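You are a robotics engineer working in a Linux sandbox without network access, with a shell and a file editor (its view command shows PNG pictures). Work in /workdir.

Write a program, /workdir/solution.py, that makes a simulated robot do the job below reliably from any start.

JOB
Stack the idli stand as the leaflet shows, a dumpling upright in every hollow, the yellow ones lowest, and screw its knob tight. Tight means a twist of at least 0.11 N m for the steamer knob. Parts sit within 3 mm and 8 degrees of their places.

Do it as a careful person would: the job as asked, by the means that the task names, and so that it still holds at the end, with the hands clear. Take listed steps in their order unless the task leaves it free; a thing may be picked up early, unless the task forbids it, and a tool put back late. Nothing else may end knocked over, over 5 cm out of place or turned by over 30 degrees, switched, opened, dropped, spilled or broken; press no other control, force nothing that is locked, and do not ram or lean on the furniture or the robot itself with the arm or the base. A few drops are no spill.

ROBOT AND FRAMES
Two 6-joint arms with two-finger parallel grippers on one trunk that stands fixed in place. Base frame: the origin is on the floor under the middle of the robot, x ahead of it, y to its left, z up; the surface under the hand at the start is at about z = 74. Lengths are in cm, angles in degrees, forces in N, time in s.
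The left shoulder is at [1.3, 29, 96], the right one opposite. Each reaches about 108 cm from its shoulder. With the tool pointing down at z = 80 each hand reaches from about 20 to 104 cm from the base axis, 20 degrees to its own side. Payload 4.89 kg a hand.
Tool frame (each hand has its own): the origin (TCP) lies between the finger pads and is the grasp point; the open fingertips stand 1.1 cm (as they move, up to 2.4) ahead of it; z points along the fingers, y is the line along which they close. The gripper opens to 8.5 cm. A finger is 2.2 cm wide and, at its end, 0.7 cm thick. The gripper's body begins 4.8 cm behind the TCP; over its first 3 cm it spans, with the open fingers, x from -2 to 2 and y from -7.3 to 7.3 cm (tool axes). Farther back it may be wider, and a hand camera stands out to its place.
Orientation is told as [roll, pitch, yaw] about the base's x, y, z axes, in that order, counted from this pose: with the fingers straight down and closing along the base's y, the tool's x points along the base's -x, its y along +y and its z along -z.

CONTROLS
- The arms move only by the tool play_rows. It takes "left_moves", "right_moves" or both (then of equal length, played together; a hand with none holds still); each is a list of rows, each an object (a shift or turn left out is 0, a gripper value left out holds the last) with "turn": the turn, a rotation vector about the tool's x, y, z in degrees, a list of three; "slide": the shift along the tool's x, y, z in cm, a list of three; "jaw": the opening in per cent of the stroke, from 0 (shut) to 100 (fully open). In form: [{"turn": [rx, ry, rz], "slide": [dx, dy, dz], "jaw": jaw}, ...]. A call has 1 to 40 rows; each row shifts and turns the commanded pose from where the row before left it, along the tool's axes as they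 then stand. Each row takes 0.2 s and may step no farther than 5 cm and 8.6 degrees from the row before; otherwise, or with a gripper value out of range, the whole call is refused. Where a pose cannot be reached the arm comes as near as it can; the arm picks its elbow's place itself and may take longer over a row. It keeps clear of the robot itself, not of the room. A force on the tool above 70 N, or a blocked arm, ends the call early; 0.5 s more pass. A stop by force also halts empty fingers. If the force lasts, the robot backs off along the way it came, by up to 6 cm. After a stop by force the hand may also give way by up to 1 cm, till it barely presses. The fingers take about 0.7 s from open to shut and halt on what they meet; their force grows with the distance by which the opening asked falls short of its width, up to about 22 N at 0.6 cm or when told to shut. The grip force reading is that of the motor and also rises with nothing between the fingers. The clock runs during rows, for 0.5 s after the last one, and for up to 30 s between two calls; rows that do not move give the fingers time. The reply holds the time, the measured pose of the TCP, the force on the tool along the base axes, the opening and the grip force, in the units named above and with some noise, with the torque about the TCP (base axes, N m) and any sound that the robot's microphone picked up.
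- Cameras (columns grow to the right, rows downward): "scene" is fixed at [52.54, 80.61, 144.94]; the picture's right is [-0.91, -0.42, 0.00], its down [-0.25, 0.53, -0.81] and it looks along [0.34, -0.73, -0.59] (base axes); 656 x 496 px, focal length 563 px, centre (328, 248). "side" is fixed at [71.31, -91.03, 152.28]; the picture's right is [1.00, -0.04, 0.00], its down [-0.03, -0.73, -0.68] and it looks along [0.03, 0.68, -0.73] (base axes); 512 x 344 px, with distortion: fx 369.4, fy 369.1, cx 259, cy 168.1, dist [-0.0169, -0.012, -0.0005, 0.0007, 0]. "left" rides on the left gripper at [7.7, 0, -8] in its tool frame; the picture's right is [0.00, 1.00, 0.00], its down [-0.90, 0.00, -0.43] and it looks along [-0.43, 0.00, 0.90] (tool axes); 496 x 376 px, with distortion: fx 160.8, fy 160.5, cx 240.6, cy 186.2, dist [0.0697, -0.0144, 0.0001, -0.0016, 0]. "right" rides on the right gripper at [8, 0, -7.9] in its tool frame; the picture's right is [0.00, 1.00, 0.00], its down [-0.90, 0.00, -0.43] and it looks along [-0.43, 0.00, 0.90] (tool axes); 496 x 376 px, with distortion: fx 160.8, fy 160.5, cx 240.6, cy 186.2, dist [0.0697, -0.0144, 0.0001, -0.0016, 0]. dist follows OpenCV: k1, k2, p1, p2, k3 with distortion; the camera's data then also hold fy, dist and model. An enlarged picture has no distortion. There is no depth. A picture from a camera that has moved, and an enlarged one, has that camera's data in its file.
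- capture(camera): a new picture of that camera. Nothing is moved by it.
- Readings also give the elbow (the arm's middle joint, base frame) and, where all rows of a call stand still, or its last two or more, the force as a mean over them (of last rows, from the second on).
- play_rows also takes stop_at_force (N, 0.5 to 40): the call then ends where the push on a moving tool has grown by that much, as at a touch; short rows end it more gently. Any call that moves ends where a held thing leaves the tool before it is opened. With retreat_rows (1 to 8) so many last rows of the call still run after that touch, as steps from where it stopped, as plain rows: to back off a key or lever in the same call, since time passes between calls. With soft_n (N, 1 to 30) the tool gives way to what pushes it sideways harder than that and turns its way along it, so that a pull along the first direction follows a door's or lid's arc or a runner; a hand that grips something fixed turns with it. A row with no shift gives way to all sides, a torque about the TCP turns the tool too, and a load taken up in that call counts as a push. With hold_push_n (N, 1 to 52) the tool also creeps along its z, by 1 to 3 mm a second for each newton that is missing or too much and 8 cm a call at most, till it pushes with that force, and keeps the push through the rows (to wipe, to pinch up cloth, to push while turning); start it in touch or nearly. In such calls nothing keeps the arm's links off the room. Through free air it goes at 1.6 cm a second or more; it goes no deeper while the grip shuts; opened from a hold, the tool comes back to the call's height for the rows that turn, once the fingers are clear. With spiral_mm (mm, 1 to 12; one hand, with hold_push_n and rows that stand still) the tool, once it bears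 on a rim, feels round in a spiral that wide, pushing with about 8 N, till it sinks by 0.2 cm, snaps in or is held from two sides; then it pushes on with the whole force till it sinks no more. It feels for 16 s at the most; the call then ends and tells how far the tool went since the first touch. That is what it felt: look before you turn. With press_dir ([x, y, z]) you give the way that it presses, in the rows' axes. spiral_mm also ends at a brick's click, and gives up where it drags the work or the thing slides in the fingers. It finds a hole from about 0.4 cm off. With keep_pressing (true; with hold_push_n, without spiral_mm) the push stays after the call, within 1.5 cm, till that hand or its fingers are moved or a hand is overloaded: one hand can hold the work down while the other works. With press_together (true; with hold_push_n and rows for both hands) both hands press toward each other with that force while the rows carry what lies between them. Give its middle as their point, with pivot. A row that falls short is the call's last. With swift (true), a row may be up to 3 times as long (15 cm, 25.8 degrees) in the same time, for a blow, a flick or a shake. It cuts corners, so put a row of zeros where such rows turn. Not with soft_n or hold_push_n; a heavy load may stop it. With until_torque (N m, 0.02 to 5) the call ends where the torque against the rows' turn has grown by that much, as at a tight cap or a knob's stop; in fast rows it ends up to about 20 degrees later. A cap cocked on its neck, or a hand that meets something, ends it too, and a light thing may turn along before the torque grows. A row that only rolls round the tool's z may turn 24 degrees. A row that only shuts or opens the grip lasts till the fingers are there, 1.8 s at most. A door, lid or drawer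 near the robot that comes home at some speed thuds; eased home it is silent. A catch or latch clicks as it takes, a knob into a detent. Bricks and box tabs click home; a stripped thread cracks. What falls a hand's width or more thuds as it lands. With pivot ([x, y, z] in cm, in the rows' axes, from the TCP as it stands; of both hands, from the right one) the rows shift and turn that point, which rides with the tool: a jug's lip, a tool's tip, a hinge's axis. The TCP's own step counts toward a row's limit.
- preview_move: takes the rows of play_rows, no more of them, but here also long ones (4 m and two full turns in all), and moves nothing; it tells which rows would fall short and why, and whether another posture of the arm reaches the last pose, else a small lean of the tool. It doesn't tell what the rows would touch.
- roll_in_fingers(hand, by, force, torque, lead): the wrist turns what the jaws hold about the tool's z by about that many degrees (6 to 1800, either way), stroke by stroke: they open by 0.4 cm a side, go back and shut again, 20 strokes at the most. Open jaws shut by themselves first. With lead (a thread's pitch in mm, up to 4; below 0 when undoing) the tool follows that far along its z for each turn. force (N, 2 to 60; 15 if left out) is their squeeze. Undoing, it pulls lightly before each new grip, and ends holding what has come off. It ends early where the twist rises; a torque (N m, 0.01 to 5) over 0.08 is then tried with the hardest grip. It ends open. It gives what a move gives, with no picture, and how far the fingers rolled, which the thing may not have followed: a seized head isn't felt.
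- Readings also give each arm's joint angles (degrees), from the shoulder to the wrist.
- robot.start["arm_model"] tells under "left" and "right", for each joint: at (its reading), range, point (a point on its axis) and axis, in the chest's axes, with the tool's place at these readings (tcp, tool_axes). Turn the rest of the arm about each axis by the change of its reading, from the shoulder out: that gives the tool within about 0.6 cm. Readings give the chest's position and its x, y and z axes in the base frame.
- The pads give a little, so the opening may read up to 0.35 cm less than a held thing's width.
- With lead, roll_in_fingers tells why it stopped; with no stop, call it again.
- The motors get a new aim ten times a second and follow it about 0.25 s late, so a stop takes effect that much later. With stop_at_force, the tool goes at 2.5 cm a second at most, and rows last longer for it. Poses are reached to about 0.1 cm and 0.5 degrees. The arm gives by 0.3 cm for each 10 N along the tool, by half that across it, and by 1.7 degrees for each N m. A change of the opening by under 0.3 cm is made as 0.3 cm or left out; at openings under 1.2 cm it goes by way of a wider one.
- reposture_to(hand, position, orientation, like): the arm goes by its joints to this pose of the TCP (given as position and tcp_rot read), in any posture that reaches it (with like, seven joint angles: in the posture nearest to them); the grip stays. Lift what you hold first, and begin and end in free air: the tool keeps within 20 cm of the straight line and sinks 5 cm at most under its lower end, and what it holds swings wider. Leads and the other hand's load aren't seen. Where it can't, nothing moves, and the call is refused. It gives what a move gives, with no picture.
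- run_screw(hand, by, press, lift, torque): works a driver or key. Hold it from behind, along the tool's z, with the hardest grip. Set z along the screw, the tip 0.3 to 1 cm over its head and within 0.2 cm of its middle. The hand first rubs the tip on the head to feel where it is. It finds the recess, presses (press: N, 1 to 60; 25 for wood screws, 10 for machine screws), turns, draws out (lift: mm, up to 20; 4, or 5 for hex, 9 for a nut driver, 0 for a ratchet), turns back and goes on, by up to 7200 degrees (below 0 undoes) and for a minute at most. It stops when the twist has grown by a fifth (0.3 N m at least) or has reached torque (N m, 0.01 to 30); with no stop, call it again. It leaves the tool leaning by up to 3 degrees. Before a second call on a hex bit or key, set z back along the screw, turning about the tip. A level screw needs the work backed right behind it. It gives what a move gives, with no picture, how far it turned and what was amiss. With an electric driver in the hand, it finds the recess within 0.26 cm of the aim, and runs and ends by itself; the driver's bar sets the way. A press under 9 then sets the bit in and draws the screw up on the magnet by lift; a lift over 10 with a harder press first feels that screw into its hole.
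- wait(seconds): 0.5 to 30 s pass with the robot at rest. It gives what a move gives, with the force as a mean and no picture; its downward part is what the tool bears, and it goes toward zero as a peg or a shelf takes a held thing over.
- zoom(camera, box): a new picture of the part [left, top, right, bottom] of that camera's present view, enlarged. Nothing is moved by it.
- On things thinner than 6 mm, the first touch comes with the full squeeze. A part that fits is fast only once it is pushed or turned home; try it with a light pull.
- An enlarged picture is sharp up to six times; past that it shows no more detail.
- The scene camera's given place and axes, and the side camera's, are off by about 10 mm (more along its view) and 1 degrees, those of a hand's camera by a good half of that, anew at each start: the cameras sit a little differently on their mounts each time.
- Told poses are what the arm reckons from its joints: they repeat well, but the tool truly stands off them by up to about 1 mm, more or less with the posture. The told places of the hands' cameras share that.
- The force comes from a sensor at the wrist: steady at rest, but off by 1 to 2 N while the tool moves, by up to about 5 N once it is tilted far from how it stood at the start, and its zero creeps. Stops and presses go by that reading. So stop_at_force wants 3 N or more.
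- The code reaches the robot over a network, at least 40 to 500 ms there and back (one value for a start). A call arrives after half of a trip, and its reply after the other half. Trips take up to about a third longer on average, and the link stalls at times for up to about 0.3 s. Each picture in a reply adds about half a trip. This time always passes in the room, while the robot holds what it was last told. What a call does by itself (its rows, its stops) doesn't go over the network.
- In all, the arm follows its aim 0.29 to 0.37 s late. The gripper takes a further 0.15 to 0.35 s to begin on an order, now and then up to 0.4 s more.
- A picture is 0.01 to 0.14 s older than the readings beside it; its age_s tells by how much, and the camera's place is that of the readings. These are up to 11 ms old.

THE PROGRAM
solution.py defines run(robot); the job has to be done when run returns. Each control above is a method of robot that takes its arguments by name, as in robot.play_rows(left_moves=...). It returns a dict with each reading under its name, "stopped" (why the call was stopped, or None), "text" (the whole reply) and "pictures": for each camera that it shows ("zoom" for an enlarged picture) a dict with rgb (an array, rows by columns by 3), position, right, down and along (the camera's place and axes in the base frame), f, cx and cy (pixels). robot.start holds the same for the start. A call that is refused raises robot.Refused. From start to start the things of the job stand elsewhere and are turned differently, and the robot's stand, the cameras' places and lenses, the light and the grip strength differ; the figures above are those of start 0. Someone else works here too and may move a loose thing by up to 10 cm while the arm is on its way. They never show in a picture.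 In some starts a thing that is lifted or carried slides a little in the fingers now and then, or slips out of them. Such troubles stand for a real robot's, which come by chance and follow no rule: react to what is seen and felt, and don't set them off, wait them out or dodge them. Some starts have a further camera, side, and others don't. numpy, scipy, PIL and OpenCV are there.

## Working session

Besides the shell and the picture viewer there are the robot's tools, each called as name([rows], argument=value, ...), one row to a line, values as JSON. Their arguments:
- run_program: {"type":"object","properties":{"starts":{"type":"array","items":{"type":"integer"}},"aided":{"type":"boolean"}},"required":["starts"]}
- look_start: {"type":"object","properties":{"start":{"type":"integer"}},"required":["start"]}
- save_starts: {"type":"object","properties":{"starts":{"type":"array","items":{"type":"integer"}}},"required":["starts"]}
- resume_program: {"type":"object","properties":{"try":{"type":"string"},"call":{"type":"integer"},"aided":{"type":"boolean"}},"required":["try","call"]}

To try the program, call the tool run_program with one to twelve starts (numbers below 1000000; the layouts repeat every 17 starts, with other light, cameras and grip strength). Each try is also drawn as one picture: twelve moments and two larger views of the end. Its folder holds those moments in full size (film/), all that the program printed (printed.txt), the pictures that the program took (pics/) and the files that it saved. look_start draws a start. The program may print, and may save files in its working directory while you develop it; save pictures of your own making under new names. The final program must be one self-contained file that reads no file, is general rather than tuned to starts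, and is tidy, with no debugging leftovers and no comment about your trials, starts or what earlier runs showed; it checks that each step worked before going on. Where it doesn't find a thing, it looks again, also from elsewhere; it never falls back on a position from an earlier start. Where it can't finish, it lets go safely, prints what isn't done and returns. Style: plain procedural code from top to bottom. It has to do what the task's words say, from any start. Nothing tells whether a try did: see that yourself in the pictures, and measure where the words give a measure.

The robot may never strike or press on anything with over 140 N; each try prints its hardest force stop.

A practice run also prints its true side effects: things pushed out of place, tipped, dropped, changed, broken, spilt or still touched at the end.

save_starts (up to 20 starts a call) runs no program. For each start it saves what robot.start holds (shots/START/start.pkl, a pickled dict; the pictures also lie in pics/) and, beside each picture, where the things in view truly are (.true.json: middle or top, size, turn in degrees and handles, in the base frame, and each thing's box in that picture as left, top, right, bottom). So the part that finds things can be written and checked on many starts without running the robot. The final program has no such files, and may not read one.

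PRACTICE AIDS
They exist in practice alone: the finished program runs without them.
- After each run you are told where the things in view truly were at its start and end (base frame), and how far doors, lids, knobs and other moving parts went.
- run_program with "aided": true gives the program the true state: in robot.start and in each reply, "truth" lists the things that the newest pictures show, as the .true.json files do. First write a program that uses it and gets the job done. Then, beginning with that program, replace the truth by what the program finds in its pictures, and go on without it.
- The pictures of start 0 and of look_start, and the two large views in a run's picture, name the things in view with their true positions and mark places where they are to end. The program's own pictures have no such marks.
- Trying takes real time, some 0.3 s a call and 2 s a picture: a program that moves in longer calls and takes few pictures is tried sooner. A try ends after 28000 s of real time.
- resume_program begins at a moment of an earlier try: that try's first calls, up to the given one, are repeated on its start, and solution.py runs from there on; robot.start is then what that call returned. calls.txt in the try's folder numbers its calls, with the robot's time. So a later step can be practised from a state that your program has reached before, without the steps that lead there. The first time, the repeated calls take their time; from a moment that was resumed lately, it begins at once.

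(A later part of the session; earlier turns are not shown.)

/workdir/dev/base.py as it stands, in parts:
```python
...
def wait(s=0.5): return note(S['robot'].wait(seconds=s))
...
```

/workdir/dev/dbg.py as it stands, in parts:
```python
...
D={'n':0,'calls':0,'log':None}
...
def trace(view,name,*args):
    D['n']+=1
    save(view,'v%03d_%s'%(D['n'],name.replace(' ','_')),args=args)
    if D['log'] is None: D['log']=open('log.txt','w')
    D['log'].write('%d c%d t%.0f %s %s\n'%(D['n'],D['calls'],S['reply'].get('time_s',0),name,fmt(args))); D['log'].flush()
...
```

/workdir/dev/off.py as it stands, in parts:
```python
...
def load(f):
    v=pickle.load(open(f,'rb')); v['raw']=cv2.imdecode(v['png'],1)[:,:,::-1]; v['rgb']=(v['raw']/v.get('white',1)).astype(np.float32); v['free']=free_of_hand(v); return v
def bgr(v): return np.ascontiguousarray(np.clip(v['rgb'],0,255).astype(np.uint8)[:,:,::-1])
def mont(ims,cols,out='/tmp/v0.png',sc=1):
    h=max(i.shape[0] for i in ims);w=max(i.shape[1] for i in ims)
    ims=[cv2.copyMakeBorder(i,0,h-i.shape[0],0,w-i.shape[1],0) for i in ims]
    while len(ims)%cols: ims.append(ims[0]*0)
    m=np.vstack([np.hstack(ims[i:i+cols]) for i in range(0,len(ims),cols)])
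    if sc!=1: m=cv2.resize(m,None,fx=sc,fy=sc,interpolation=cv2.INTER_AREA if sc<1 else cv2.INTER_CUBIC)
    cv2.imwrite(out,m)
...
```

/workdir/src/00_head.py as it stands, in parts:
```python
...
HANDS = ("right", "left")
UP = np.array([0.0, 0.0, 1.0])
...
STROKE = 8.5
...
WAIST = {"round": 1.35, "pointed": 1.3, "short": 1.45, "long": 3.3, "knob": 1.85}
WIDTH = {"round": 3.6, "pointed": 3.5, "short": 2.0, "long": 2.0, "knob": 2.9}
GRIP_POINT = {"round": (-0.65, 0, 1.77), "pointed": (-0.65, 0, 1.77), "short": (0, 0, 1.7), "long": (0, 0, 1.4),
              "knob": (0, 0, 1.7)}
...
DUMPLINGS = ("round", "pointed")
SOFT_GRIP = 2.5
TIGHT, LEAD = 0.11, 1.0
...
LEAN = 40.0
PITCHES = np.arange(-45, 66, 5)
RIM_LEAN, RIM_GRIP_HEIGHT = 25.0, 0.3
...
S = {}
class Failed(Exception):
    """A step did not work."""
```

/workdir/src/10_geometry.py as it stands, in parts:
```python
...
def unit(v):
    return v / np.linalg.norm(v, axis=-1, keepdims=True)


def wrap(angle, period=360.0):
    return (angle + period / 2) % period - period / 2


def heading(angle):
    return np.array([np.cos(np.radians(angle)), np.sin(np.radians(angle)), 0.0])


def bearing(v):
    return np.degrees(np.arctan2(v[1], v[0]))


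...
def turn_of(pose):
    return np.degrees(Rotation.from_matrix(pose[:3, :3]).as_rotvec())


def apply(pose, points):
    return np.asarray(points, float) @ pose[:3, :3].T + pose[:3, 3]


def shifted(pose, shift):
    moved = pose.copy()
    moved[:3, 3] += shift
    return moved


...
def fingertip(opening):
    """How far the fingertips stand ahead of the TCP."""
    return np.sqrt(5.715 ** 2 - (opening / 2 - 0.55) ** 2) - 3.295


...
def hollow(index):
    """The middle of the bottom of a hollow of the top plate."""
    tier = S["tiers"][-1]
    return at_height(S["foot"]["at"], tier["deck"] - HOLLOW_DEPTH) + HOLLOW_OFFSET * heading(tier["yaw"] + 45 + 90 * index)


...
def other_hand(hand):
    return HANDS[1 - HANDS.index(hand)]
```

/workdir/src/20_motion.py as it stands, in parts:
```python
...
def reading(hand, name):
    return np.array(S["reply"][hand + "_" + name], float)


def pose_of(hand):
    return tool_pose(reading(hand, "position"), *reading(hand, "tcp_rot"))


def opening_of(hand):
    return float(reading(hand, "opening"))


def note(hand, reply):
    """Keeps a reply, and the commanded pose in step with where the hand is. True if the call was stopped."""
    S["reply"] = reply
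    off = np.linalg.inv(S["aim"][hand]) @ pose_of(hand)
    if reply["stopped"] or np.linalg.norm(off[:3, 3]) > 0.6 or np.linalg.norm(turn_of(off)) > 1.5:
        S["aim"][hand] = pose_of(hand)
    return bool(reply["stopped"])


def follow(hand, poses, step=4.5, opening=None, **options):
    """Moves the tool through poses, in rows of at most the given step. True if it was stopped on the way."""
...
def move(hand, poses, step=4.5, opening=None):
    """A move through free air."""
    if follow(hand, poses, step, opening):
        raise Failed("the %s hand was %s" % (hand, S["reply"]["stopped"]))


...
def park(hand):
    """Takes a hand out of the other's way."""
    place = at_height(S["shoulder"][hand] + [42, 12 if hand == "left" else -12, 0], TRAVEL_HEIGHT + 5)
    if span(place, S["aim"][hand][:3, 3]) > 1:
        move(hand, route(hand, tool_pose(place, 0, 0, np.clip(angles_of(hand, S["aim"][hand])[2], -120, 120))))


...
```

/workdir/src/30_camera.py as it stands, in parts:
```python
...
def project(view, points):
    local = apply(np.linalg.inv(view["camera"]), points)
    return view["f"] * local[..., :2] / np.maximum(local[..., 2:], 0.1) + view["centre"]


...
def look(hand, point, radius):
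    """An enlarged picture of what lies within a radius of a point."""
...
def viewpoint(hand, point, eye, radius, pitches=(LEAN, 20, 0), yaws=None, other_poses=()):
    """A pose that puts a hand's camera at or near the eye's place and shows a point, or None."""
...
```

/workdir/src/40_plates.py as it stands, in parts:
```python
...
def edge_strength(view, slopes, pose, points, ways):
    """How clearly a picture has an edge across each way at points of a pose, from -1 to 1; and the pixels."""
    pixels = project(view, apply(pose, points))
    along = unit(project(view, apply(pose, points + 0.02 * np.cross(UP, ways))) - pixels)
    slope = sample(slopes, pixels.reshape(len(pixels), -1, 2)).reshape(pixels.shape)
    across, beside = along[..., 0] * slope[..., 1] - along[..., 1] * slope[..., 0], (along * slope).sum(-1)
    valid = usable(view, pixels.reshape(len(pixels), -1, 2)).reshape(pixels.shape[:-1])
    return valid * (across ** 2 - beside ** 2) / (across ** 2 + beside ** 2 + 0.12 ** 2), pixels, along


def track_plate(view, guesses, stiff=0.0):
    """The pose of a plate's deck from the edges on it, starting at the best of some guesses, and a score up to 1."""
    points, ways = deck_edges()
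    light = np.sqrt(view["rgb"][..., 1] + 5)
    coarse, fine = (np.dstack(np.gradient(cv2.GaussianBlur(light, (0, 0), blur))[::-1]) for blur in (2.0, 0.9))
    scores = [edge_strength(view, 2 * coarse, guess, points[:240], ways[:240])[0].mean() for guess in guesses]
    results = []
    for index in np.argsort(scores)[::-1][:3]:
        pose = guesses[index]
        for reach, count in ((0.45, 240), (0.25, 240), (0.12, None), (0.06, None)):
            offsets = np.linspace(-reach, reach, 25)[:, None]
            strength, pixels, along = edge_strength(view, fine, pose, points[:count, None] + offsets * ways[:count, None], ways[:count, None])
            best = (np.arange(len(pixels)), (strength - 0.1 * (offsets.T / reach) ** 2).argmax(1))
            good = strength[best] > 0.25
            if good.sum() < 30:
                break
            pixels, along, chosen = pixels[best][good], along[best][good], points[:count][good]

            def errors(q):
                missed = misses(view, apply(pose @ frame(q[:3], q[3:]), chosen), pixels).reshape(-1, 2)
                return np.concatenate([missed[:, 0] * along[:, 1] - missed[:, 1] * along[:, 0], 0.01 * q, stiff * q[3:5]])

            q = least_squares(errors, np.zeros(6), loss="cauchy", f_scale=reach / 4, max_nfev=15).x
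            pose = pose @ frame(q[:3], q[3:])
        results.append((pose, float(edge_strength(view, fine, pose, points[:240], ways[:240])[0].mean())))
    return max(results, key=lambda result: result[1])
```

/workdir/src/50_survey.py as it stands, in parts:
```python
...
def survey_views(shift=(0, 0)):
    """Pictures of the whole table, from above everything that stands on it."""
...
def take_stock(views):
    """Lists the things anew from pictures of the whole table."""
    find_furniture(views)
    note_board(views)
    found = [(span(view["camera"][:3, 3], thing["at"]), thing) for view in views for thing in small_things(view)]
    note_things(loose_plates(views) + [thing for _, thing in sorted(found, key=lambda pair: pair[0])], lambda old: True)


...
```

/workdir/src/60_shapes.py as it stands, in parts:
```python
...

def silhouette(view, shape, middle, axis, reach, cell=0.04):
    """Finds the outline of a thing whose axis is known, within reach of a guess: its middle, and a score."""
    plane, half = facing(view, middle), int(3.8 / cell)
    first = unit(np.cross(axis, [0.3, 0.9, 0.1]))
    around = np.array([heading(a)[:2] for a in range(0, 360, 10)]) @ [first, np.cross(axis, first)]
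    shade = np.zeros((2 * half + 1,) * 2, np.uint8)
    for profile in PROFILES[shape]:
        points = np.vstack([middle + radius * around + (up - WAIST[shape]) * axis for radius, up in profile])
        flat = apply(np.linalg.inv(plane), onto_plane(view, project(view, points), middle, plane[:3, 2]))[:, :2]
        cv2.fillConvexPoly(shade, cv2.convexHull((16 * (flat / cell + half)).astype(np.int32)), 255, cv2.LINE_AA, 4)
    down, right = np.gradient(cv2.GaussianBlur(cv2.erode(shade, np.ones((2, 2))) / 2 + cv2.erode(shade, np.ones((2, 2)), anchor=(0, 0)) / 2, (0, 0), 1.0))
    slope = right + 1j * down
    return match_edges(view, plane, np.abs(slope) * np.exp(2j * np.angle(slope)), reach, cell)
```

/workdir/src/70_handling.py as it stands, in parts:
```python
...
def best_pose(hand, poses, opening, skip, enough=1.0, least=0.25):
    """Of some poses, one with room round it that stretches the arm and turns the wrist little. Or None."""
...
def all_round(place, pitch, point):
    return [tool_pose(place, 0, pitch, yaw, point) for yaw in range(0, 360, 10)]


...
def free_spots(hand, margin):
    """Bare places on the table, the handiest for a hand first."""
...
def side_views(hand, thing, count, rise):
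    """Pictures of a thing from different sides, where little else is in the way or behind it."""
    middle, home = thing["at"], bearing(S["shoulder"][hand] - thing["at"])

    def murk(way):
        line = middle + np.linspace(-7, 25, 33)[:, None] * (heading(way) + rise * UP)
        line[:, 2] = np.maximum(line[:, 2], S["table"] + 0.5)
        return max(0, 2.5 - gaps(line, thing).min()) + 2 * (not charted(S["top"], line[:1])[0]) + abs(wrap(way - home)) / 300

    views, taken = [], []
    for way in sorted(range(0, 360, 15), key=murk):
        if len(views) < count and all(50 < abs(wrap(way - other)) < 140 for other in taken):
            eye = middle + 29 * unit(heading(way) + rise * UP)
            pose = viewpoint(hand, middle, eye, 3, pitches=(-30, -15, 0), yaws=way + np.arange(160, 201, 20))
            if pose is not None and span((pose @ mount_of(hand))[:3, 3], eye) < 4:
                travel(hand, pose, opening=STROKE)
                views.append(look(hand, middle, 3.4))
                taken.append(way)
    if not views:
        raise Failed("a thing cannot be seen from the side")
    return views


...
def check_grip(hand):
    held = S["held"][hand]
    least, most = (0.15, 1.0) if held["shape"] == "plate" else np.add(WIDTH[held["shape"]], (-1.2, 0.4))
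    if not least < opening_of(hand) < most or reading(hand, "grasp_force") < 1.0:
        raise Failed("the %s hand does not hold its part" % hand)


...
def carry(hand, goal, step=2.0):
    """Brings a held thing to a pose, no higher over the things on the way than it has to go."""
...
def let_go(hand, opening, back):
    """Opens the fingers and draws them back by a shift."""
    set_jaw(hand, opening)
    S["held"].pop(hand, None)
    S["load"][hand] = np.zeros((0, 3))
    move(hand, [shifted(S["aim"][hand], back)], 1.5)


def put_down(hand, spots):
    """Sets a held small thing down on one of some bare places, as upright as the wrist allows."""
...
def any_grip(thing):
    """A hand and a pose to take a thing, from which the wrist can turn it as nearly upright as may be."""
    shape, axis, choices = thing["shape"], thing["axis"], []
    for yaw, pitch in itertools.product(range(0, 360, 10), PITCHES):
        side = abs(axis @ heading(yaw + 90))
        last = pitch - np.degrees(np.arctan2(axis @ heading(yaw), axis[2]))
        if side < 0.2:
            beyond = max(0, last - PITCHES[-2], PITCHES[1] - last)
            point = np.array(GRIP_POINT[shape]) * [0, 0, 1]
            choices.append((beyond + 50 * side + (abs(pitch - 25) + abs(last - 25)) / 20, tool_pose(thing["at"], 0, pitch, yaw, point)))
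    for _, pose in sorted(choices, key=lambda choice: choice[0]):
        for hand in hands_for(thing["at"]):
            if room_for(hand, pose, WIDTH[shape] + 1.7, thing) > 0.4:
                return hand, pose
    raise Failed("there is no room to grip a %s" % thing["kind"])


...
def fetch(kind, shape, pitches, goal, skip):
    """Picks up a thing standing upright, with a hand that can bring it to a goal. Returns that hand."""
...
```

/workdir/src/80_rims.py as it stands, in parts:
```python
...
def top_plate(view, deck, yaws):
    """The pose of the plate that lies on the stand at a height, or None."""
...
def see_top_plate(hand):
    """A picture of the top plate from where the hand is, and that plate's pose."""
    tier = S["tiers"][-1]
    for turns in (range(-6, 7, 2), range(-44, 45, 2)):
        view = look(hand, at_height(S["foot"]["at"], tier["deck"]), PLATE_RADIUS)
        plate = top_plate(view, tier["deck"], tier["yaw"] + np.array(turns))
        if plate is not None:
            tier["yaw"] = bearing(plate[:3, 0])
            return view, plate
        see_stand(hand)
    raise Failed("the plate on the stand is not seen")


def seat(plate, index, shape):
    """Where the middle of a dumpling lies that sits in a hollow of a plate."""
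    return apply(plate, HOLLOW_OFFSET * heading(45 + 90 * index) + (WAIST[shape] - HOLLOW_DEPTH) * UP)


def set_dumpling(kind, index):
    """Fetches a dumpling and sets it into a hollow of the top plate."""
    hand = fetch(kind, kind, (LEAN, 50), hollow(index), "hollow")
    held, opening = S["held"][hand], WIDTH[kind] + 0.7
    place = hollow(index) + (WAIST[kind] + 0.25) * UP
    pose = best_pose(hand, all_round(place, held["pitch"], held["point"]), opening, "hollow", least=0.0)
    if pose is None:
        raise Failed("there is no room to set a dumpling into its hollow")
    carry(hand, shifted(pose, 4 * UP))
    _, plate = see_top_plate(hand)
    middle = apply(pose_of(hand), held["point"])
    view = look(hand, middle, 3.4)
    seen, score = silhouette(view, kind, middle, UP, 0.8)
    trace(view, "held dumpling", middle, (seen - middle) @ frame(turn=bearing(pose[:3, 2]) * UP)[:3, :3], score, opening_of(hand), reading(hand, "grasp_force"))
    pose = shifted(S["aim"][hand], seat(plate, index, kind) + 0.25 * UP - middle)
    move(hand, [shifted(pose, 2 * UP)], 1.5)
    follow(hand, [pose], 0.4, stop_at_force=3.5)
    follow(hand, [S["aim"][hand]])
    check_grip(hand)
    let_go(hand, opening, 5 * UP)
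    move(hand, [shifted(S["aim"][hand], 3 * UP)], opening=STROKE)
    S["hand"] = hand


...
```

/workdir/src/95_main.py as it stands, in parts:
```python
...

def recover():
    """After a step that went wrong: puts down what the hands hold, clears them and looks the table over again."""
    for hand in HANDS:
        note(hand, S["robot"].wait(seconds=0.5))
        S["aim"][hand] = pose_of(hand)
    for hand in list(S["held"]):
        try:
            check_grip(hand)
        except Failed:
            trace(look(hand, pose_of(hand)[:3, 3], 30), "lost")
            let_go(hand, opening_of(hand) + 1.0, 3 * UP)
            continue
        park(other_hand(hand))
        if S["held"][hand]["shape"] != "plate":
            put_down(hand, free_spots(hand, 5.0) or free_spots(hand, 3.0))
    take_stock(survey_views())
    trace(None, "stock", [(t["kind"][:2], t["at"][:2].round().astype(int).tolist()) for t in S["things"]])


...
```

```bash
cd /workdir; cat dev/dbg.py dev/full.py dev/r3.py dev/build.sh dev/show.py dev/off.py dev/ol.py; ls runs | tail -20; du -sh runs; df -h /workdir | tail -1
```

```text
import pickle, time, os
np.set_printoptions(precision=2,suppress=True,linewidth=200,legacy='1.25')
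D={'n':0,'calls':0,'log':None}
def save(view,name,**kw):
    if view is None: return
    v={k:x for k,x in view.items() if k not in('rgb','free','raw')}; v.update(kw); v['white']=S['white'][view['hand']].copy()
    v['png']=cv2.imencode('.png',view['raw'][:,:,::-1])[1]
    pickle.dump(v,open(name+'.pkl','wb'))
def fmt(a):
    if isinstance(a,(float,np.floating)): return '%.2f'%a
    if isinstance(a,tuple): return ' '.join(fmt(x) for x in a)
    return str(a)
def trace(view,name,*args):
    D['n']+=1
    save(view,'v%03d_%s'%(D['n'],name.replace(' ','_')),args=args)
    if D['log'] is None: D['log']=open('log.txt','w')
    D['log'].write('%d c%d t%.0f %s %s\n'%(D['n'],D['calls'],S['reply'].get('time_s',0),name,fmt(args))); D['log'].flush()
def save_quiet(view,name,*args):
    D['n']+=1; save(view,'v%03d_%s'%(D['n'],name.replace(' ','_')),args=args)
class Counting:
    def __init__(s,r): s.r=r; s.start=r.start; s.Refused=r.Refused
    def __getattr__(s,n):
        f=getattr(s.r,n)
        def g(**k):
            D['calls']+=1; r=f(**k)
            if 'truth' in r: D['truth']=r['truth']
            if r.get('stopped') or 'sound' in r.get('text','').lower(): trace(None,'REPLY',n,str(r.get('stopped'))[:70],[l for l in r['text'].split('\n') if 'sound' in l.lower()],[(r.get(h+'_opening'),r.get(h+'_grasp_force'),r.get(h+'_force')) for h in HANDS])
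            return r
        return g
def checkpoint(name):
    st={k:v for k,v in S.items() if k not in('robot','reply') and not isinstance(k,tuple)}
    st['lens']={h:{k:(v if k!='rgb' else v[:,:,:1]*0) for k,v in S['robot'].start['pictures'][h].items()} for h in HANDS}
    pickle.dump((st,D['calls']),open('state_%s.pkl'%name,'wb')); trace(None,'CHECKPOINT',name)
def restore(robot,path):
    st,calls=pickle.load(open(path,'rb')); S.clear(); S.update(st); S.setdefault('held',{}); S['robot']=Counting(robot); D['calls']=calls
    S['robot'].start=dict(robot.start,pictures=st['lens']); S['reply']=S['robot'].wait(seconds=0.5)
def run(robot):
    set_up(Counting(robot))
    try:
        get_bearings(); trace(None,'table',S['table'],S['leaflet'],len(S['things']))
        checkpoint('a')
        settle_stand()
        stack_up()
    except Failed as e:
        print('GAVE UP',e)
def run(robot):
    set_up(robot); hand='right'; place=np.array([62,-25,112.])
    move(hand,route(hand,tool_pose(place,0,0,0)))
    for pitch in (40,45,50,55,65,-45):
        out=[]
        for yaw in range(-150,151,15):
            move(hand,glide(hand,S['aim'][hand],tool_pose(place,0,0,yaw)),9) if False else None
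            start=tool_pose(place,0,0,yaw); goal=tool_pose(place,0,pitch,yaw)
            rows=[];last=S['aim'][hand]
            for p in (tool_pose(place,0,0,yaw/2),start,goal):
                ch=np.linalg.inv(last)@p; rows.append({'slide':ch[:3,3].tolist(),'turn':turn_of(ch).tolist()}); last=p
            t=robot.preview_move(right_moves=rows)['text']
            way=posture(hand,goal)[2]; ask=np.degrees(np.arcsin(goal[:3,2]@heading(way+90)))
            if 'every row' not in t: out.append((yaw,round(ask),t[38:130]))
        print(pitch,[o[:2] for o in out],{o[2][:70] for o in out[:1]})
    for pitch in (45,50,55,60,65):
      for yaw in (75,105,135):
        move(hand,glide(hand,S['aim'][hand],tool_pose(place,0,0,yaw)),opening=3.0)
        goal=tool_pose(place,0,pitch,yaw); follow(hand,glide(hand,S['aim'][hand],goal)); a=pose_of(hand); t0=S['reply']['time_s']
        follow(hand,[shifted(goal,7*UP)],opening=8.5); b=pose_of(hand)
        print(pitch,yaw,S['reply']['right_joint angles'][5],'%.1f %.1f %.1fs'%(np.linalg.norm(a[:3,3]-place),np.linalg.norm(b[:3,3]-place-7*UP),S['reply']['time_s']-t0),S['reply']['stopped'])
        if abs(S['reply']['right_joint angles'][5]-90)>85 or S['reply']['right_joint angles'][5]<0: return
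#!/bin/bash
cd /workdir; cat src/*.py > solution.py
if [ -n "$1" ]; then cat dev/dbg.py >> solution.py; for f in "$@"; do cat dev/$f.py >> solution.py; done; fi
python3 -c "import ast;ast.parse(open('solution.py').read())"
exec(open('/workdir/dev/off.py').read())
# usage: show.py RUN cols scale pattern...
run=sys.argv[1]; cols=int(sys.argv[2]); sc=float(sys.argv[3]); ims=[]
fs=sorted({f for p in sys.argv[4:] for f in glob.glob('/workdir/runs/%s/v%s.pkl'%(run,p))})
for f in fs:
    im=cv2.resize(bgr(load(f)),None,fx=sc,fy=sc,interpolation=cv2.INTER_AREA); cv2.putText(im,(f.split('/')[-2][4:].replace('start','') +' ' if '*' in run else '')+os.path.basename(f)[1:-4],(2,12),0,0.42,(0,255,0)); ims.append(im)
mont(ims,cols)
import glob,pickle,sys,json,os
_src=''.join(open(f).read() for f in sorted(glob.glob('/workdir/src/*.py')))
exec(compile(_src,'src','exec'))
trace=save_quiet=lambda *a:None
np.set_printoptions(precision=2,suppress=True,linewidth=200)
S.update(table=74.0,things=[],tiers=[],stack=1.2,load={h:np.zeros((0,3)) for h in HANDS},shoulder={'left':np.array([1.3,29,96]),'right':np.array([1.3,-29,96])})
def load(f):
    v=pickle.load(open(f,'rb')); v['raw']=cv2.imdecode(v['png'],1)[:,:,::-1]; v['rgb']=(v['raw']/v.get('white',1)).astype(np.float32); v['free']=free_of_hand(v); return v
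def bgr(v): return np.ascontiguousarray(np.clip(v['rgb'],0,255).astype(np.uint8)[:,:,::-1])
def mont(ims,cols,out='/tmp/v0.png',sc=1):
    h=max(i.shape[0] for i in ims);w=max(i.shape[1] for i in ims)
    ims=[cv2.copyMakeBorder(i,0,h-i.shape[0],0,w-i.shape[1],0) for i in ims]
    while len(ims)%cols: ims.append(ims[0]*0)
    m=np.vstack([np.hstack(ims[i:i+cols]) for i in range(0,len(ims),cols)])
    if sc!=1: m=cv2.resize(m,None,fx=sc,fy=sc,interpolation=cv2.INTER_AREA if sc<1 else cv2.INTER_CUBIC)
    cv2.imwrite(out,m)
def lastrun(): return sorted(glob.glob('/workdir/runs/*'),key=os.path.getmtime)[-1]
STARTS=(17,18,19,20,21,22,23,24,27,28,29,30)
def cload(st,name):
    v=load('/workdir/runs/009_start%d/%s.pkl'%(st,name)); err,w=pickle.load(open('/workdir/dev/cal.pkl','rb'))[st,v['hand']]
    v['camera']=v['told']@err; v['rgb']=v['rgb']/w.astype(np.float32); v['free']=free_of_hand(v); return v
def truth(st): return pickle.load(open('/workdir/runs/009_start%d/truth.pkl'%st,'rb'))
exec(open('/workdir/dev/off.py').read())
# usage: ol.py RUN cols kind pattern...
run,cols,kind=sys.argv[1],int(sys.argv[2]),sys.argv[3]; ims=[]
for f in sorted({f for p in sys.argv[4:] for f in glob.glob('/workdir/runs/%s/v%s.pkl'%(run,p))}):
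    v=load(f); at=v['args'][0]; k=kind if kind!='-' else f[:-4].split('_')[-1]; w=outline(v,at,k)
    pl=facing(v,at); rgb,valid,grid=flatten(v,pl,3.0,0.02); im=np.ascontiguousarray(np.clip(rgb*(2 if k=='knob' else 1),0,255).astype(np.uint8)[:,:,::-1])
    for p in w:
        q=apply(np.linalg.inv(pl),onto_plane(v,project(v,v['camera'][:3,3]+10*p),at,pl[:3,2])); cv2.circle(im,(int(round(q[0]*50+150)),int(round(q[1]*50+150))),1,(255,0,0),-1)
    cv2.putText(im,'%s %d %d'%(os.path.basename(f)[1:4],np.degrees(np.arccos(-pl[2,2])),len(w)),(2,12),0,0.42,(0,255,0)); ims.append(im)
mont(ims,cols)
009_start21
009_start22
009_start23
009_start24
009_start27
009_start28
009_start29
009_start30
010_start31
011_start31
012_start31
013_start6
014_start31
015_start31
016_start34
016_start40
017_start40
018_start40
019_start6
020_start6
650M	runs
/dev/vda        252G  2.1G   80G   3% /
```

View /workdir/start0/pics/000_scene.png

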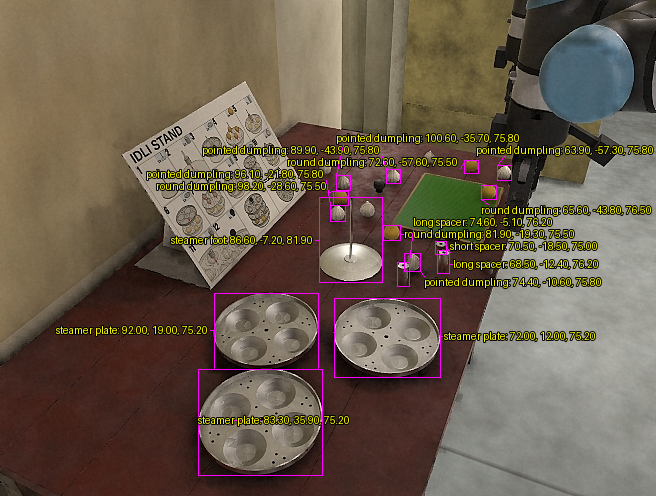

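```bash
cd /workdir; sed -n '/CHECKPOINT plate_1/,$p' runs/016_start40/log.txt | cut -c1-220 | head -60; ls runs/016_start40 | grep -E 'v0(7[5-9]|8)'
```

```text
71 c197 t373 CHECKPOINT plate_1
75 c205 t387 fit round 0.023 0.74 [ 89.57 -25.21  75.36] 0.04 [(0.028, 131)]
76 c207 t394 sight round [-0.03 -0.02  0.  ] 0.93
77 c211 t399 squeeze 3.40 3.45 0.5
78 c212 t401 squeeze 3.09 3.15 2.6
79 c213 t402 carry [ 6  6  7  9  9  9  9  9 20 19 19  9]
80 c215 t407 top plate 0.47 [ 0.12 -0.14 -0.07] 89.14 0.31
81 c216 t407 held dumpling [84.17 -5.36 81.95] [ 0.01 -0.27 -0.01] 0.44 3.15 2.1
82 c223 t417 top plate 0.60 [ 0.14 -0.18 -0.07] 93.80 0.55
83 c224 t417 set [83.87 -5.71 77.58] [ 0.27 -0.2  -0.01] 0.79
84 c224 t417 CHECKPOINT dumpling_1_0
88 c232 t433 fit round 0.016 156.74 [ 72.7  -22.24  75.61] -0.09 [(0.023, 13)]
89 c234 t438 sight round [-0.09 -0.01 -0.03] 0.73
90 c238 t442 REPLY play_rows stopped in row 2 (right hand): the held thing left the tool; the comma [] [(4.35, 0.1, [2.0, 3.0, 1.4]), (1.95, 0.0, [0.1, -0.5, 0.3])]
91 c238 t444 squeeze 3.40 4.35 0.1
92 c239 t446 squeeze 3.09 3.20 1.5
93 c240 t448 squeeze 2.78 2.95 4.8
94 c241 t449 carry [ 5  6  6 10 10 11 11 11 11 11 11 10  9  6  6  6  6  6  7  9  9  9  9  8  6  6  6  6  6  6  6  5  5]
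95 c243 t458 REPLY play_rows stopped in row 4 (right hand): the force on the tool changed by as muc [] [(2.95, 4.3, [0.1, 3.1, 0.5]), (1.95, 0.1, [-0.4, -0.2, 0.7])]
96 c246 t463 put down 65.00 46.74 [66.    6.   73.95]
97 c247 t463 REPLY play_rows stopped in row 3 (right hand): the force on the tool passed its limit  [] [(2.6, 0.1, [116.4, 11.1, 35.1]), (1.95, 0.0, [-1.0, -1.3, 0.0])]
98 c247 t465 FAILED dumpling 1 2 the right hand was stopped in row 3 (right hand): the force on the tool passed its limit at 347 N (the readings are from after the stop); the commanded pose is now the measured one
99 c248 t465 REPLY wait stopped (right hand): the force on the tool passed its limit at 260 N  [] [(5.2, 0.1, [71.1, -9.6, 24.6]), (1.95, 0.0, [-2.0, -2.0, 1.7])]
100 c249 t466 REPLY wait stopped (right hand): the force on the tool passed its limit at 188 N  [] [(5.05, 0.1, [40.1, -14.7, -19.9]), (1.95, 0.1, [0.7, 2.2, -1.0])]
101 c250 t467 REPLY play_rows stopped in row 1 (right hand): the arm was blocked; the commanded pose [] [(4.25, 0.0, [60.8, -23.8, 31.5]), (1.95, 0.1, [-0.6, 0.0, 0.1])]
v076_sight.pkl
v080_top_plate.pkl
v081_held_dumpling.pkl
v082_top_plate.pkl
v083_set.pkl
v085_exam_round.pkl
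v086_exam_round.pkl
v087_exam_round.pkl
v089_sight.pkl
```

```bash
cd /workdir; python3 dev/show.py 016_start40 2 1.0 080* 081* 082* 083*; sed -n 205,226p runs/016_start40/calls.txt | cut -c1-260
```

```text
205 386.7 s zoom
206 393.8 s play_rows
207 393.8 s zoom
208 394.9 s play_rows
209 396.6 s play_rows
210 397.7 s play_rows
211 399.2 s play_rows
212 400.7 s play_rows
213 402.2 s play_rows
214 407.4 s play_rows
215 407.5 s zoom
216 407.7 s zoom
217 409.1 s play_rows
218 410.9 s play_rows
219 412.0 s play_rows
220 413.5 s play_rows
221 415.2 s play_rows
222 416.9 s play_rows
223 417.0 s zoom
224 417.1 s zoom
225 420.1 s play_rows
226 420.2 s zoom
```

View /tmp/v0.png

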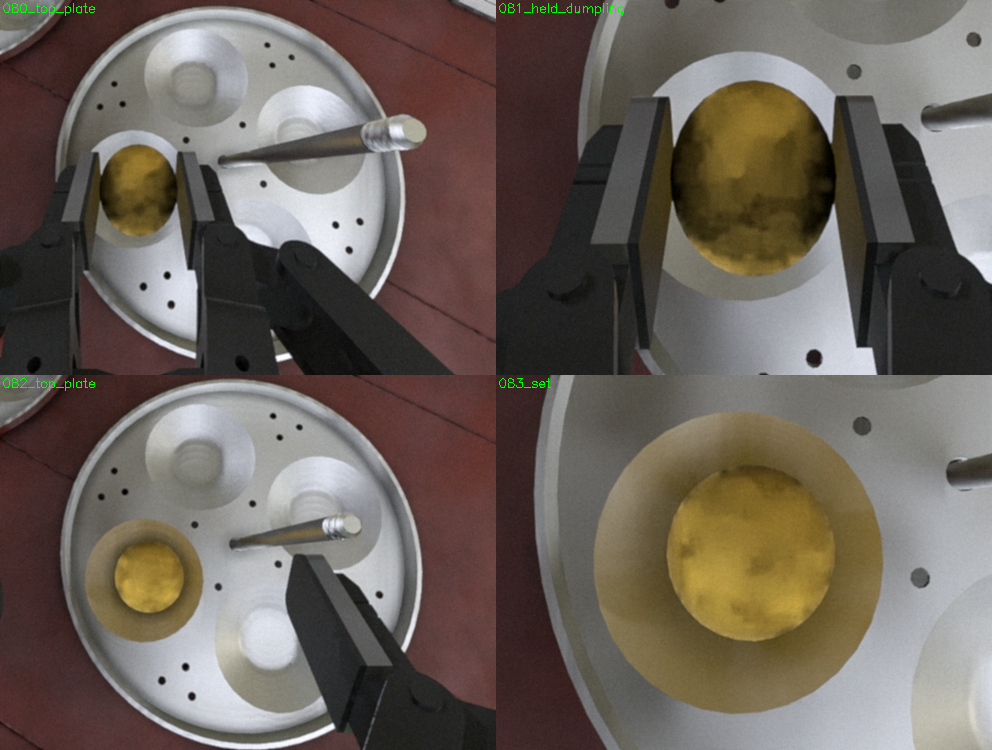

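```bash
cd /workdir; python3 - <<'E'
import re
def sub(f,a,b,n=1):
    s=open('src/'+f).read(); assert s.count(a)>=1,(f,a); open('src/'+f,'w').write(s.replace(a,b) if n==0 else s.replace(a,b,n))
sub('00_head.py','PITCHES = np.arange(-45, 66, 5)','PITCHES = np.arange(-45, 51, 5)')
sub('00_head.py','''"round": (-0.65, 0, 1.77), "pointed": (-0.65, 0, 1.77)''','''"round": (-0.7, 0, 1.85), "pointed": (-0.7, 0, 1.85)''')
sub('70_handling.py','beyond = max(0, last - PITCHES[-2], PITCHES[1] - last)','beyond = max(0, last - PITCHES[-1], PITCHES[0] - last)')
sub('70_handling.py','''    for way in sorted(range(0, 360, 15), key=murk):
        if len(views) < count and all(50 < abs(wrap(way - other)) < 140 for other in taken):
            eye = middle + 29 * unit(heading(way) + rise * UP)
            pose = viewpoint(hand, middle, eye, 3, pitches=(-30, -15, 0), yaws=way + np.arange(160, 201, 20))''','''    for steeper, way in itertools.product((0, 0.3, 0.7), sorted(range(0, 360, 15), key=murk)):
        if len(views) < count and all(50 < abs(wrap(way - other)) < 140 for other in taken):
            eye = middle + 29 * unit(heading(way) + (rise + steeper) * UP)
            pose = viewpoint(hand, middle, eye, 3, pitches=(-40, -30, -15, 0, 15), yaws=way + np.arange(160, 201, 20))''')
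sub('60_shapes.py','def silhouette(view, shape, middle, axis, reach, cell=0.04):','def silhouette(view, shape, middle, axis, reach, cell=0.04, squash=np.eye(3)):')
sub('60_shapes.py','points = np.vstack([middle + radius * around + (up - WAIST[shape]) * axis for radius, up in profile])','points = middle + np.vstack([radius * around + (up - WAIST[shape]) * axis for radius, up in profile]) @ squash')
E
cat > /tmp/t.py <<'E'
exec(open('/workdir/dev/off.py').read())
for f in sorted(glob.glob('/workdir/runs/*/v*held_dumpling.pkl')):
    v=load(f); mid=v['args'][0]; y=v['tool'][:3,1]; out=[]
    for da in (0,0.1,0.2):
      for k in (0.2,0.3,0.5):
        a=(v['opening']+da)/3.6; b=1+k*(1-a); M=b*np.eye(3)+(a-b)*np.outer(y,y)
        seen,sc=silhouette(v,'round',mid,UP,0.8,squash=M); out.append((round(sc,2),((seen-mid)@v['tool'][:3,:3])[:2].round(2).tolist()))
    print(f[14:50],v['opening'],out)
for f in sorted(glob.glob('/workdir/runs/01[0-6]*/v*in_hand.pkl')+glob.glob('/workdir/runs/01[0-6]*/v*top_plate.pkl')+glob.glob('/workdir/runs/01[0-6]*/v*watch.pkl')):
    v=load(f); print(f[14:50],'%.2f'%v['args'][0],end='; ')
E
python3 /tmp/t.py
```

```text
015_start31/v029_held_dumpling.pkl 3.15 [(0.64, [0.07, 0.11]), (0.59, [0.07, 0.11]), (0.45, [0.07, 0.11]), (0.61, [0.07, 0.12]), (0.57, [0.07, 0.11]), (0.45, [0.07, 0.12]), (0.56, [0.07, 0.11]), (0.53, [0.07, 0.11]), (0.45, [0.07, 0.11])]
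015_start31/v039_held_dumpling.pkl 3.29 [(0.68, [0.03, 0.02]), (0.66, [0.03, 0.02]), (0.6, [0.03, 0.03]), (0.65, [0.03, 0.04]), (0.64, [0.03, 0.04]), (0.6, [0.03, 0.04]), (0.6, [0.03, 0.04]), (0.6, [0.03, 0.04]), (0.58, [0.03, 0.05])]
016_start34/v056_held_dumpling.pkl 3.08 [(0.63, [0.19, 0.09]), (0.58, [0.19, 0.09]), (0.43, [0.18, 0.09]), (0.61, [0.18, 0.08]), (0.57, [0.19, 0.08]), (0.44, [0.19, 0.07]), (0.57, [0.18, 0.07]), (0.53, [0.19, 0.07]), (0.44, [0.19, 0.06])]
016_start40/v081_held_dumpling.pkl 3.15 [(0.66, [0.0, 0.31]), (0.63, [0.0, 0.31]), (0.51, [-0.01, 0.3]), (0.63, [0.0, 0.3]), (0.6, [0.0, 0.3]), (0.51, [0.0, 0.31]), (0.58, [0.01, 0.3]), (0.56, [0.01, 0.3]), (0.5, [0.01, 0.3])]Traceback (most recent call last):
  File "/tmp/t.py", line 10, in <module>
    v=load(f); print(f[14:50],'%.2f'%v['args'][0],end='; ')
                              ~~~~~~^~~~~~~~~~~~~
TypeError: must be real number, not NoneType
```

```bash
cd /workdir; cat > /tmp/t.py <<'E'
exec(open('/workdir/dev/off.py').read())
ims=[]
for f in sorted(glob.glob('/workdir/runs/*/v*held_dumpling.pkl')):
    v=load(f); mid=v['args'][0]; print(f[14:50],apply(np.linalg.inv(v['tool']),mid),v['opening'], (np.linalg.inv(v['told'])@v['camera'])[:3,3],turn_of(np.linalg.inv(v['told'])@v['camera']))
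    im=bgr(v); o=v['opening']; t=fingertip(o)
    for s in (1,-1):
        for y in (o/2,o/2+0.7):
            p=project(v,apply(v['tool'],[(1.1,s*y,t-3.8),(1.1,s*y,t),(-1.1,s*y,t)])); cv2.polylines(im,[(p*16).astype(np.int32)],False,(0,255,0),1,cv2.LINE_AA,4)
    cv2.circle(im,tuple(project(v,mid).astype(int).tolist()),2,(0,0,255),-1); ims.append(im)
mont(ims,2)
E
python3 /tmp/t.py
```

```text
015_start31/v029_held_dumpling.pkl [-0.78 -0.05  1.79] 3.15 [-0.3   0.09  0.57] [0.27 0.08 0.5 ]
015_start31/v039_held_dumpling.pkl [-0.72  0.04  1.8 ] 3.29 [-0.3   0.09  0.57] [0.27 0.08 0.5 ]
016_start34/v056_held_dumpling.pkl [-0.6  -0.13  1.79] 3.08 [ 0.26  0.13 -1.57] [ 0.6   0.53 -0.07]
016_start40/v081_held_dumpling.pkl [-0.58 -0.31  1.86] 3.15 [ 0.13 -0.43 -0.14] [-0.03  0.06  0.48]
```

View /tmp/v0.png

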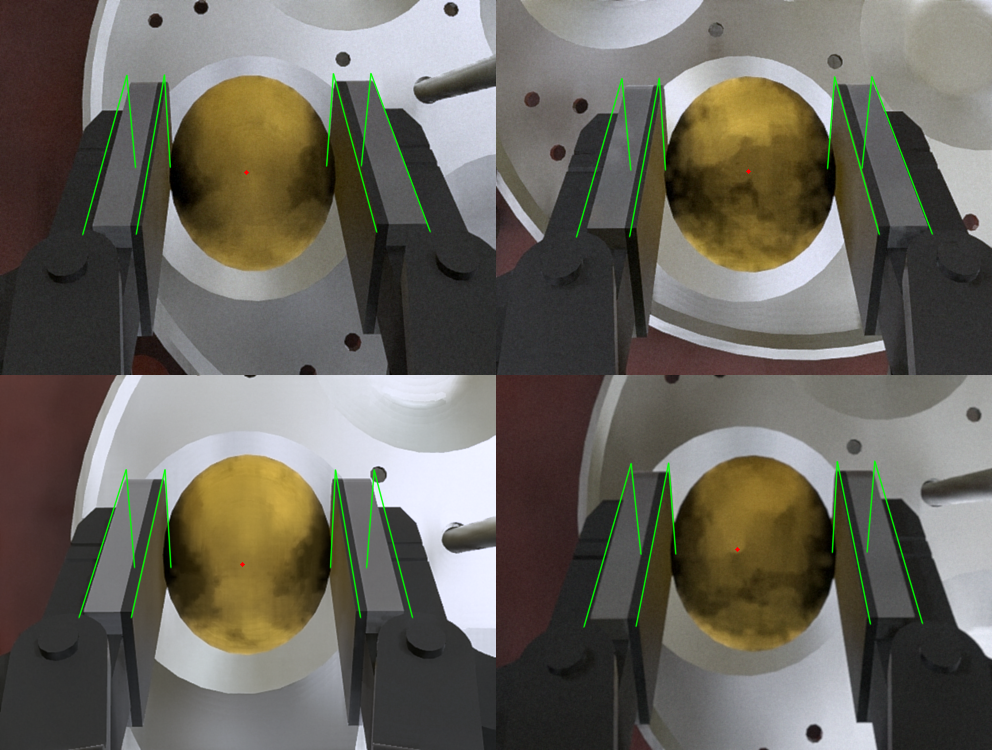

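```bash
cd /workdir; cat > dev/sub.py <<'E'
def sub(f,a,b,n=1):
    import glob
    f=glob.glob('/workdir/src/%s*'%f)[0]
    s=open(f).read(); assert s.count(a)>=1,(f,a); assert n==0 or s.count(a)==n,(f,a,s.count(a)); open(f,'w').write(s.replace(a,b))
def redef(f,name,text):
    import glob,re
    f=glob.glob('/workdir/src/%s*'%f)[0]; s=open(f).read()
    m=re.search(r'^def %s\(.*?(?=^\S|\Z)'%name,s.replace('\ndef %s('%name,'\ndef %s('%name),re.S|re.M) 
    start=s.index('def %s('%name) if s.startswith('def %s('%name) else s.index('\ndef %s('%name)+1
    m=re.search(r'\n\n\n(?=\S)',s[start:]); end=start+m.start()+1 if m else len(s)
    if text: s=s[:start]+text.strip('\n')+'\n'+s[end:]
    else: s=s[:start-2]+s[end:]
    open(f,'w').write(s)
E
python3 - <<'E'
exec(open('/workdir/dev/sub.py').read())
redef('20','note','''
def note(hand, reply):
    """Keeps a reply, and where it leaves the hand. True if the call was stopped."""
    S["reply"] = reply
    drift(hand)
    S["aim"][hand] = pose_of(hand)
    return bool(reply["stopped"])
''')
sub('40','''    return valid * (across ** 2 - beside ** 2) / (across ** 2 + beside ** 2 + 0.12 ** 2), pixels, along''',
'''    return valid * (across ** 2 - beside ** 2) / (across ** 2 + beside ** 2 + 0.12 ** 2), pixels, along''')
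sub('40','''        results.append((pose, float(edge_strength(view, fine, pose, points[:240], ways[:240])[0].mean())))''',
'''        strength = edge_strength(view, fine, pose, points[:240], ways[:240])[0]
        results.append((pose, float(strength.sum() / max(150, np.count_nonzero(strength)))))''')
redef('80','set_dumpling','''
def dumpling_in_hand(hand):
    """The middle of the held dumpling, which the fingers press a little flat, seen from straight above."""
    check_grip(hand)
    held, closing = S["held"][hand], pose_of(hand)[:3, 1]
    middle = apply(pose_of(hand), held["point"] * [1, 0, 1])
    flat = 1 - opening_of(hand) / WIDTH[held["shape"]]
    view = look(hand, middle, 3.4)
    seen, score = silhouette(view, held["shape"], middle, UP, 0.9, squash=(1 + 0.2 * flat) * np.eye(3) - 1.2 * flat * np.outer(closing, closing))
    trace(view, "held dumpling", middle, (seen - middle) @ pose_of(hand)[:3, :3], score, opening_of(hand), reading(hand, "grasp_force"))
    return seen if score > 0.35 else middle


def set_dumpling(kind, index):
    """Fetches a dumpling and sets it into a hollow of the top plate."""
    hand = fetch(kind, kind, (LEAN, 50), hollow(index), "hollow")
    held, opening = S["held"][hand], WIDTH[kind] + 0.45
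    place = hollow(index) + (WAIST[kind] + RELEASE_HEIGHT) * UP
    pose = best_pose(hand, all_round(place, held["pitch"], held["point"]), opening, "hollow", least=0.0)
    if pose is None:
        raise Failed("there is no room to set a dumpling into its hollow")
    dumpling_in_hand(hand)
    carry(hand, shifted(pose, 4 * UP))
    _, plate = see_top_plate(hand)
    pose = shifted(S["aim"][hand], seat(plate, index, kind) + RELEASE_HEIGHT * UP - dumpling_in_hand(hand))
    move(hand, [shifted(pose, 1.5 * UP)], 1.5)
    if not follow(hand, [pose], 0.4, stop_at_force=3.5):
        follow(hand, [pose])
    check_grip(hand)
    let_go(hand, opening, 4 * UP)
    move(hand, [shifted(S["aim"][hand], 4 * UP)], opening=STROKE)
    S["hand"] = hand
''')
sub('80','''            tier["yaw"] = bearing(plate[:3, 0])
''','''            tier["yaw"], S["foot"]["at"] = bearing(plate[:3, 0]), plate[:3, 3]
''')
sub('00','SOFT_GRIP = 2.5','SOFT_GRIP, RELEASE_HEIGHT = 2.5, 0.35')
E
cat >> dev/dbg.py <<'E'
def drift(hand):
    off=np.linalg.inv(S["aim"][hand])@pose_of(hand)
    if D.get('dl') is None: D['dl']=open('drift.txt','w')
    import sys; fr=sys._getframe(2); names=[]
    while fr and len(names)<3: names.append(fr.f_code.co_name); fr=fr.f_back
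    D['dl'].write('%d %s %.2f %.2f %s %s\n'%(D['calls'],hand,np.linalg.norm(off[:3,3]),np.linalg.norm(turn_of(off)),off[:3,3],' '.join(names))); D['dl'].flush()
E
sed -i 's/^trace=save_quiet=lambda/drift=checkpoint=trace=save_quiet=lambda/' dev/off.py
python3 - <<'E'
exec(open('/workdir/dev/sub.py').read())
redef('95','recover','''
def recover():
    """After a step that went wrong: puts down what the hands hold, clears them and looks the table over again."""
    for hand in HANDS:
        note(hand, S["robot"].wait(seconds=0.5))
    for hand in list(S["held"]):
        try:
            check_grip(hand)
        except Failed:
            trace(look(hand, pose_of(hand)[:3, 3], 30), "lost")
            let_go(hand, opening_of(hand) + 1.0, 3 * UP)
            continue
        park(other_hand(hand))
        if S["held"][hand]["shape"] != "plate":
            put_down(hand, free_spots(hand, 5.0) or free_spots(hand, 3.0))
    take_stock(survey_views())
    trace(None, "stock", [(t["kind"][:2], t["at"][:2].round().astype(int).tolist()) for t in S["things"]])
''')
E
dev/build.sh full
```

```text
(no output)
```

run_program(starts=[40,34])

```text
start 40: the program ran to its end; ended at 169 s after 87 calls; force stops 0; side effects: none; picture: runs/021_start40/film.png
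truly, at the start (base frame, cm): steamer foot middle [96.7, -11.8, 81.9], turned 169.0 degrees; short spacer middle [84.4, -3.5, 75.0], turned 81.0 degrees; steamer plate middle [72.0, 7.0, 75.2], turned -90.0 degrees; round dumpling middle [72.7, -22.2, 75.5], turned -135.0 degrees; round dumpling middle [73.3, -67.1, 75.5], turned -49.0 degrees; round dumpling middle [94.9, -33.5, 75.5], turned -180.0 degrees; round dumpling middle [89.6, -25.1, 75.5], turned 123.0 degrees; long spacer middle [63.9, -6.4, 76.2], turned 174.0 degrees; steamer plate middle [76.7, 29.4, 75.2], turned -75.0 degrees; pointed dumpling middle [68.6, -43.7, 76.8], turned 60.0 degrees; pointed dumpling middle [70.2, -15.8, 75.8], turned -77.0 degrees; pointed dumpling middle [96.0, -56.8, 75.8], turned 98.0 degrees; pointed dumpling middle [82.5, -59.8, 75.8], turned -38.0 degrees; long spacer middle [64.5, -22.3, 76.2], turned 97.0 degrees; steamer plate middle [92.0, 14.0, 75.2], turned -50.0 degrees; pointed dumpling middle [77.4, -16.2, 75.8], turned 82.0 degrees
truly, at the end (base frame, cm): steamer foot middle [96.7, -11.8, 81.9], turned 169.0 degrees; short spacer middle [66.0, 44.0, 75.0], turned 123.0 degrees; steamer plate middle [72.0, 7.0, 75.2], turned -90.0 degrees; round dumpling middle [72.7, -22.2, 75.5], turned -135.0 degrees; round dumpling middle [73.3, -67.1, 75.5], turned -49.0 degrees; round dumpling middle [94.9, -33.5, 75.5], turned -180.0 degrees; round dumpling middle [89.6, -25.1, 75.5], turned 123.0 degrees; long spacer middle [63.9, -6.4, 76.2], turned 174.0 degrees; steamer plate middle [76.7, 29.4, 75.2], turned -75.0 degrees; pointed dumpling middle [68.6, -43.7, 76.8], turned 60.0 degrees; pointed dumpling middle [70.2, -15.8, 75.8], turned -77.0 degrees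; pointed dumpling middle [96.0, -56.8, 75.8], turned 98.0 degrees; pointed dumpling middle [82.5, -59.8, 75.8], turned -38.0 degrees; long spacer middle [64.5, -22.3, 76.2], turned 97.0 degrees; steamer plate middle [92.0, 14.0, 75.2], turned -50.0 degrees; pointed dumpling middle [77.4, -16.2, 75.8], turned 82.0 degrees
GAVE UP the left hand was stopped in row 6 (left hand): the held thing left the tool; the commanded pose is now the measured one

start 34: the program ran to its end; ended at 762 s after 395 calls; force stops 0; side effects: steam dumpling02 broken; picture: runs/021_start34/film.png
truly, at the start (base frame, cm): steamer foot middle [86.6, -7.2, 81.9], turned 18.0 degrees; short spacer middle [70.5, -18.5, 75.0], turned -94.0 degrees; steamer plate middle [72.0, 12.0, 75.2], turned -90.0 degrees; round dumpling middle [98.2, -28.6, 75.5], turned 39.0 degrees; round dumpling middle [72.6, -57.6, 75.5], turned 130.0 degrees; round dumpling middle [81.9, -19.3, 75.5], turned 109.0 degrees; round dumpling middle [65.6, -43.8, 76.5], turned -2.0 degrees; long spacer middle [68.5, -12.4, 76.2], turned -59.0 degrees; steamer plate middle [83.3, 35.9, 75.2], turned -42.0 degrees; pointed dumpling middle [63.9, -57.3, 75.8], turned -39.0 degrees; pointed dumpling middle [74.4, -10.6, 75.8], turned 70.0 degrees; pointed dumpling middle [89.9, -43.9, 75.8], turned 61.0 degrees; pointed dumpling middle [96.1, -21.8, 75.8], turned -81.0 degrees; long spacer middle [74.6, -5.1, 76.2], turned -52.0 degrees; steamer plate middle [92.0, 19.0, 75.2], turned -50.0 degrees; pointed dumpling middle [100.6, -35.7, 75.8], turned 7.0 degrees
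truly, at the end (base frame, cm): steamer foot middle [86.6, -7.2, 81.9], turned 18.0 degrees; short spacer middle [86.6, -7.2, 76.2], turned -157.0 degrees; steamer plate middle [86.7, -7.2, 77.2], turned -90.0 degrees; round dumpling middle [98.2, -28.6, 75.5], turned 39.0 degrees; round dumpling middle [72.6, -57.6, 75.5], turned 130.0 degrees; round dumpling middle [63.5, -1.1, 75.0], turned -31.0 degrees; round dumpling middle [65.6, -43.8, 76.5], turned -2.0 degrees; long spacer middle [68.5, -12.4, 76.2], turned -59.0 degrees; steamer plate middle [83.3, 35.9, 75.2], turned -42.0 degrees; pointed dumpling middle [63.9, -57.3, 75.8], turned -39.0 degrees; pointed dumpling middle [74.4, -10.6, 75.8], turned 70.0 degrees; pointed dumpling middle [89.9, -43.9, 75.8], turned 61.0 degrees; pointed dumpling middle [96.1, -21.8, 75.8], turned -81.0 degrees; long spacer middle [74.6, -5.1, 76.2], turned -52.0 degrees; steamer plate middle [92.0, 19.0, 75.2], turned -50.0 degrees; pointed dumpling middle [100.6, -35.7, 75.8], turned 7.0 degrees
dumpling 1 0: the right hand was stopped in row 1 (right hand): the held thing left the tool; the commanded pose is now the measured one
dumpling 1 0: the right hand was stopped in row 1 (right hand): the held thing left the tool; the commanded pose is now the measured one
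dumpling 1 0: the right hand does not hold its part
dumpling 1 0: a thing is no longer where it was seen
GAVE UP dumpling 1 0
```

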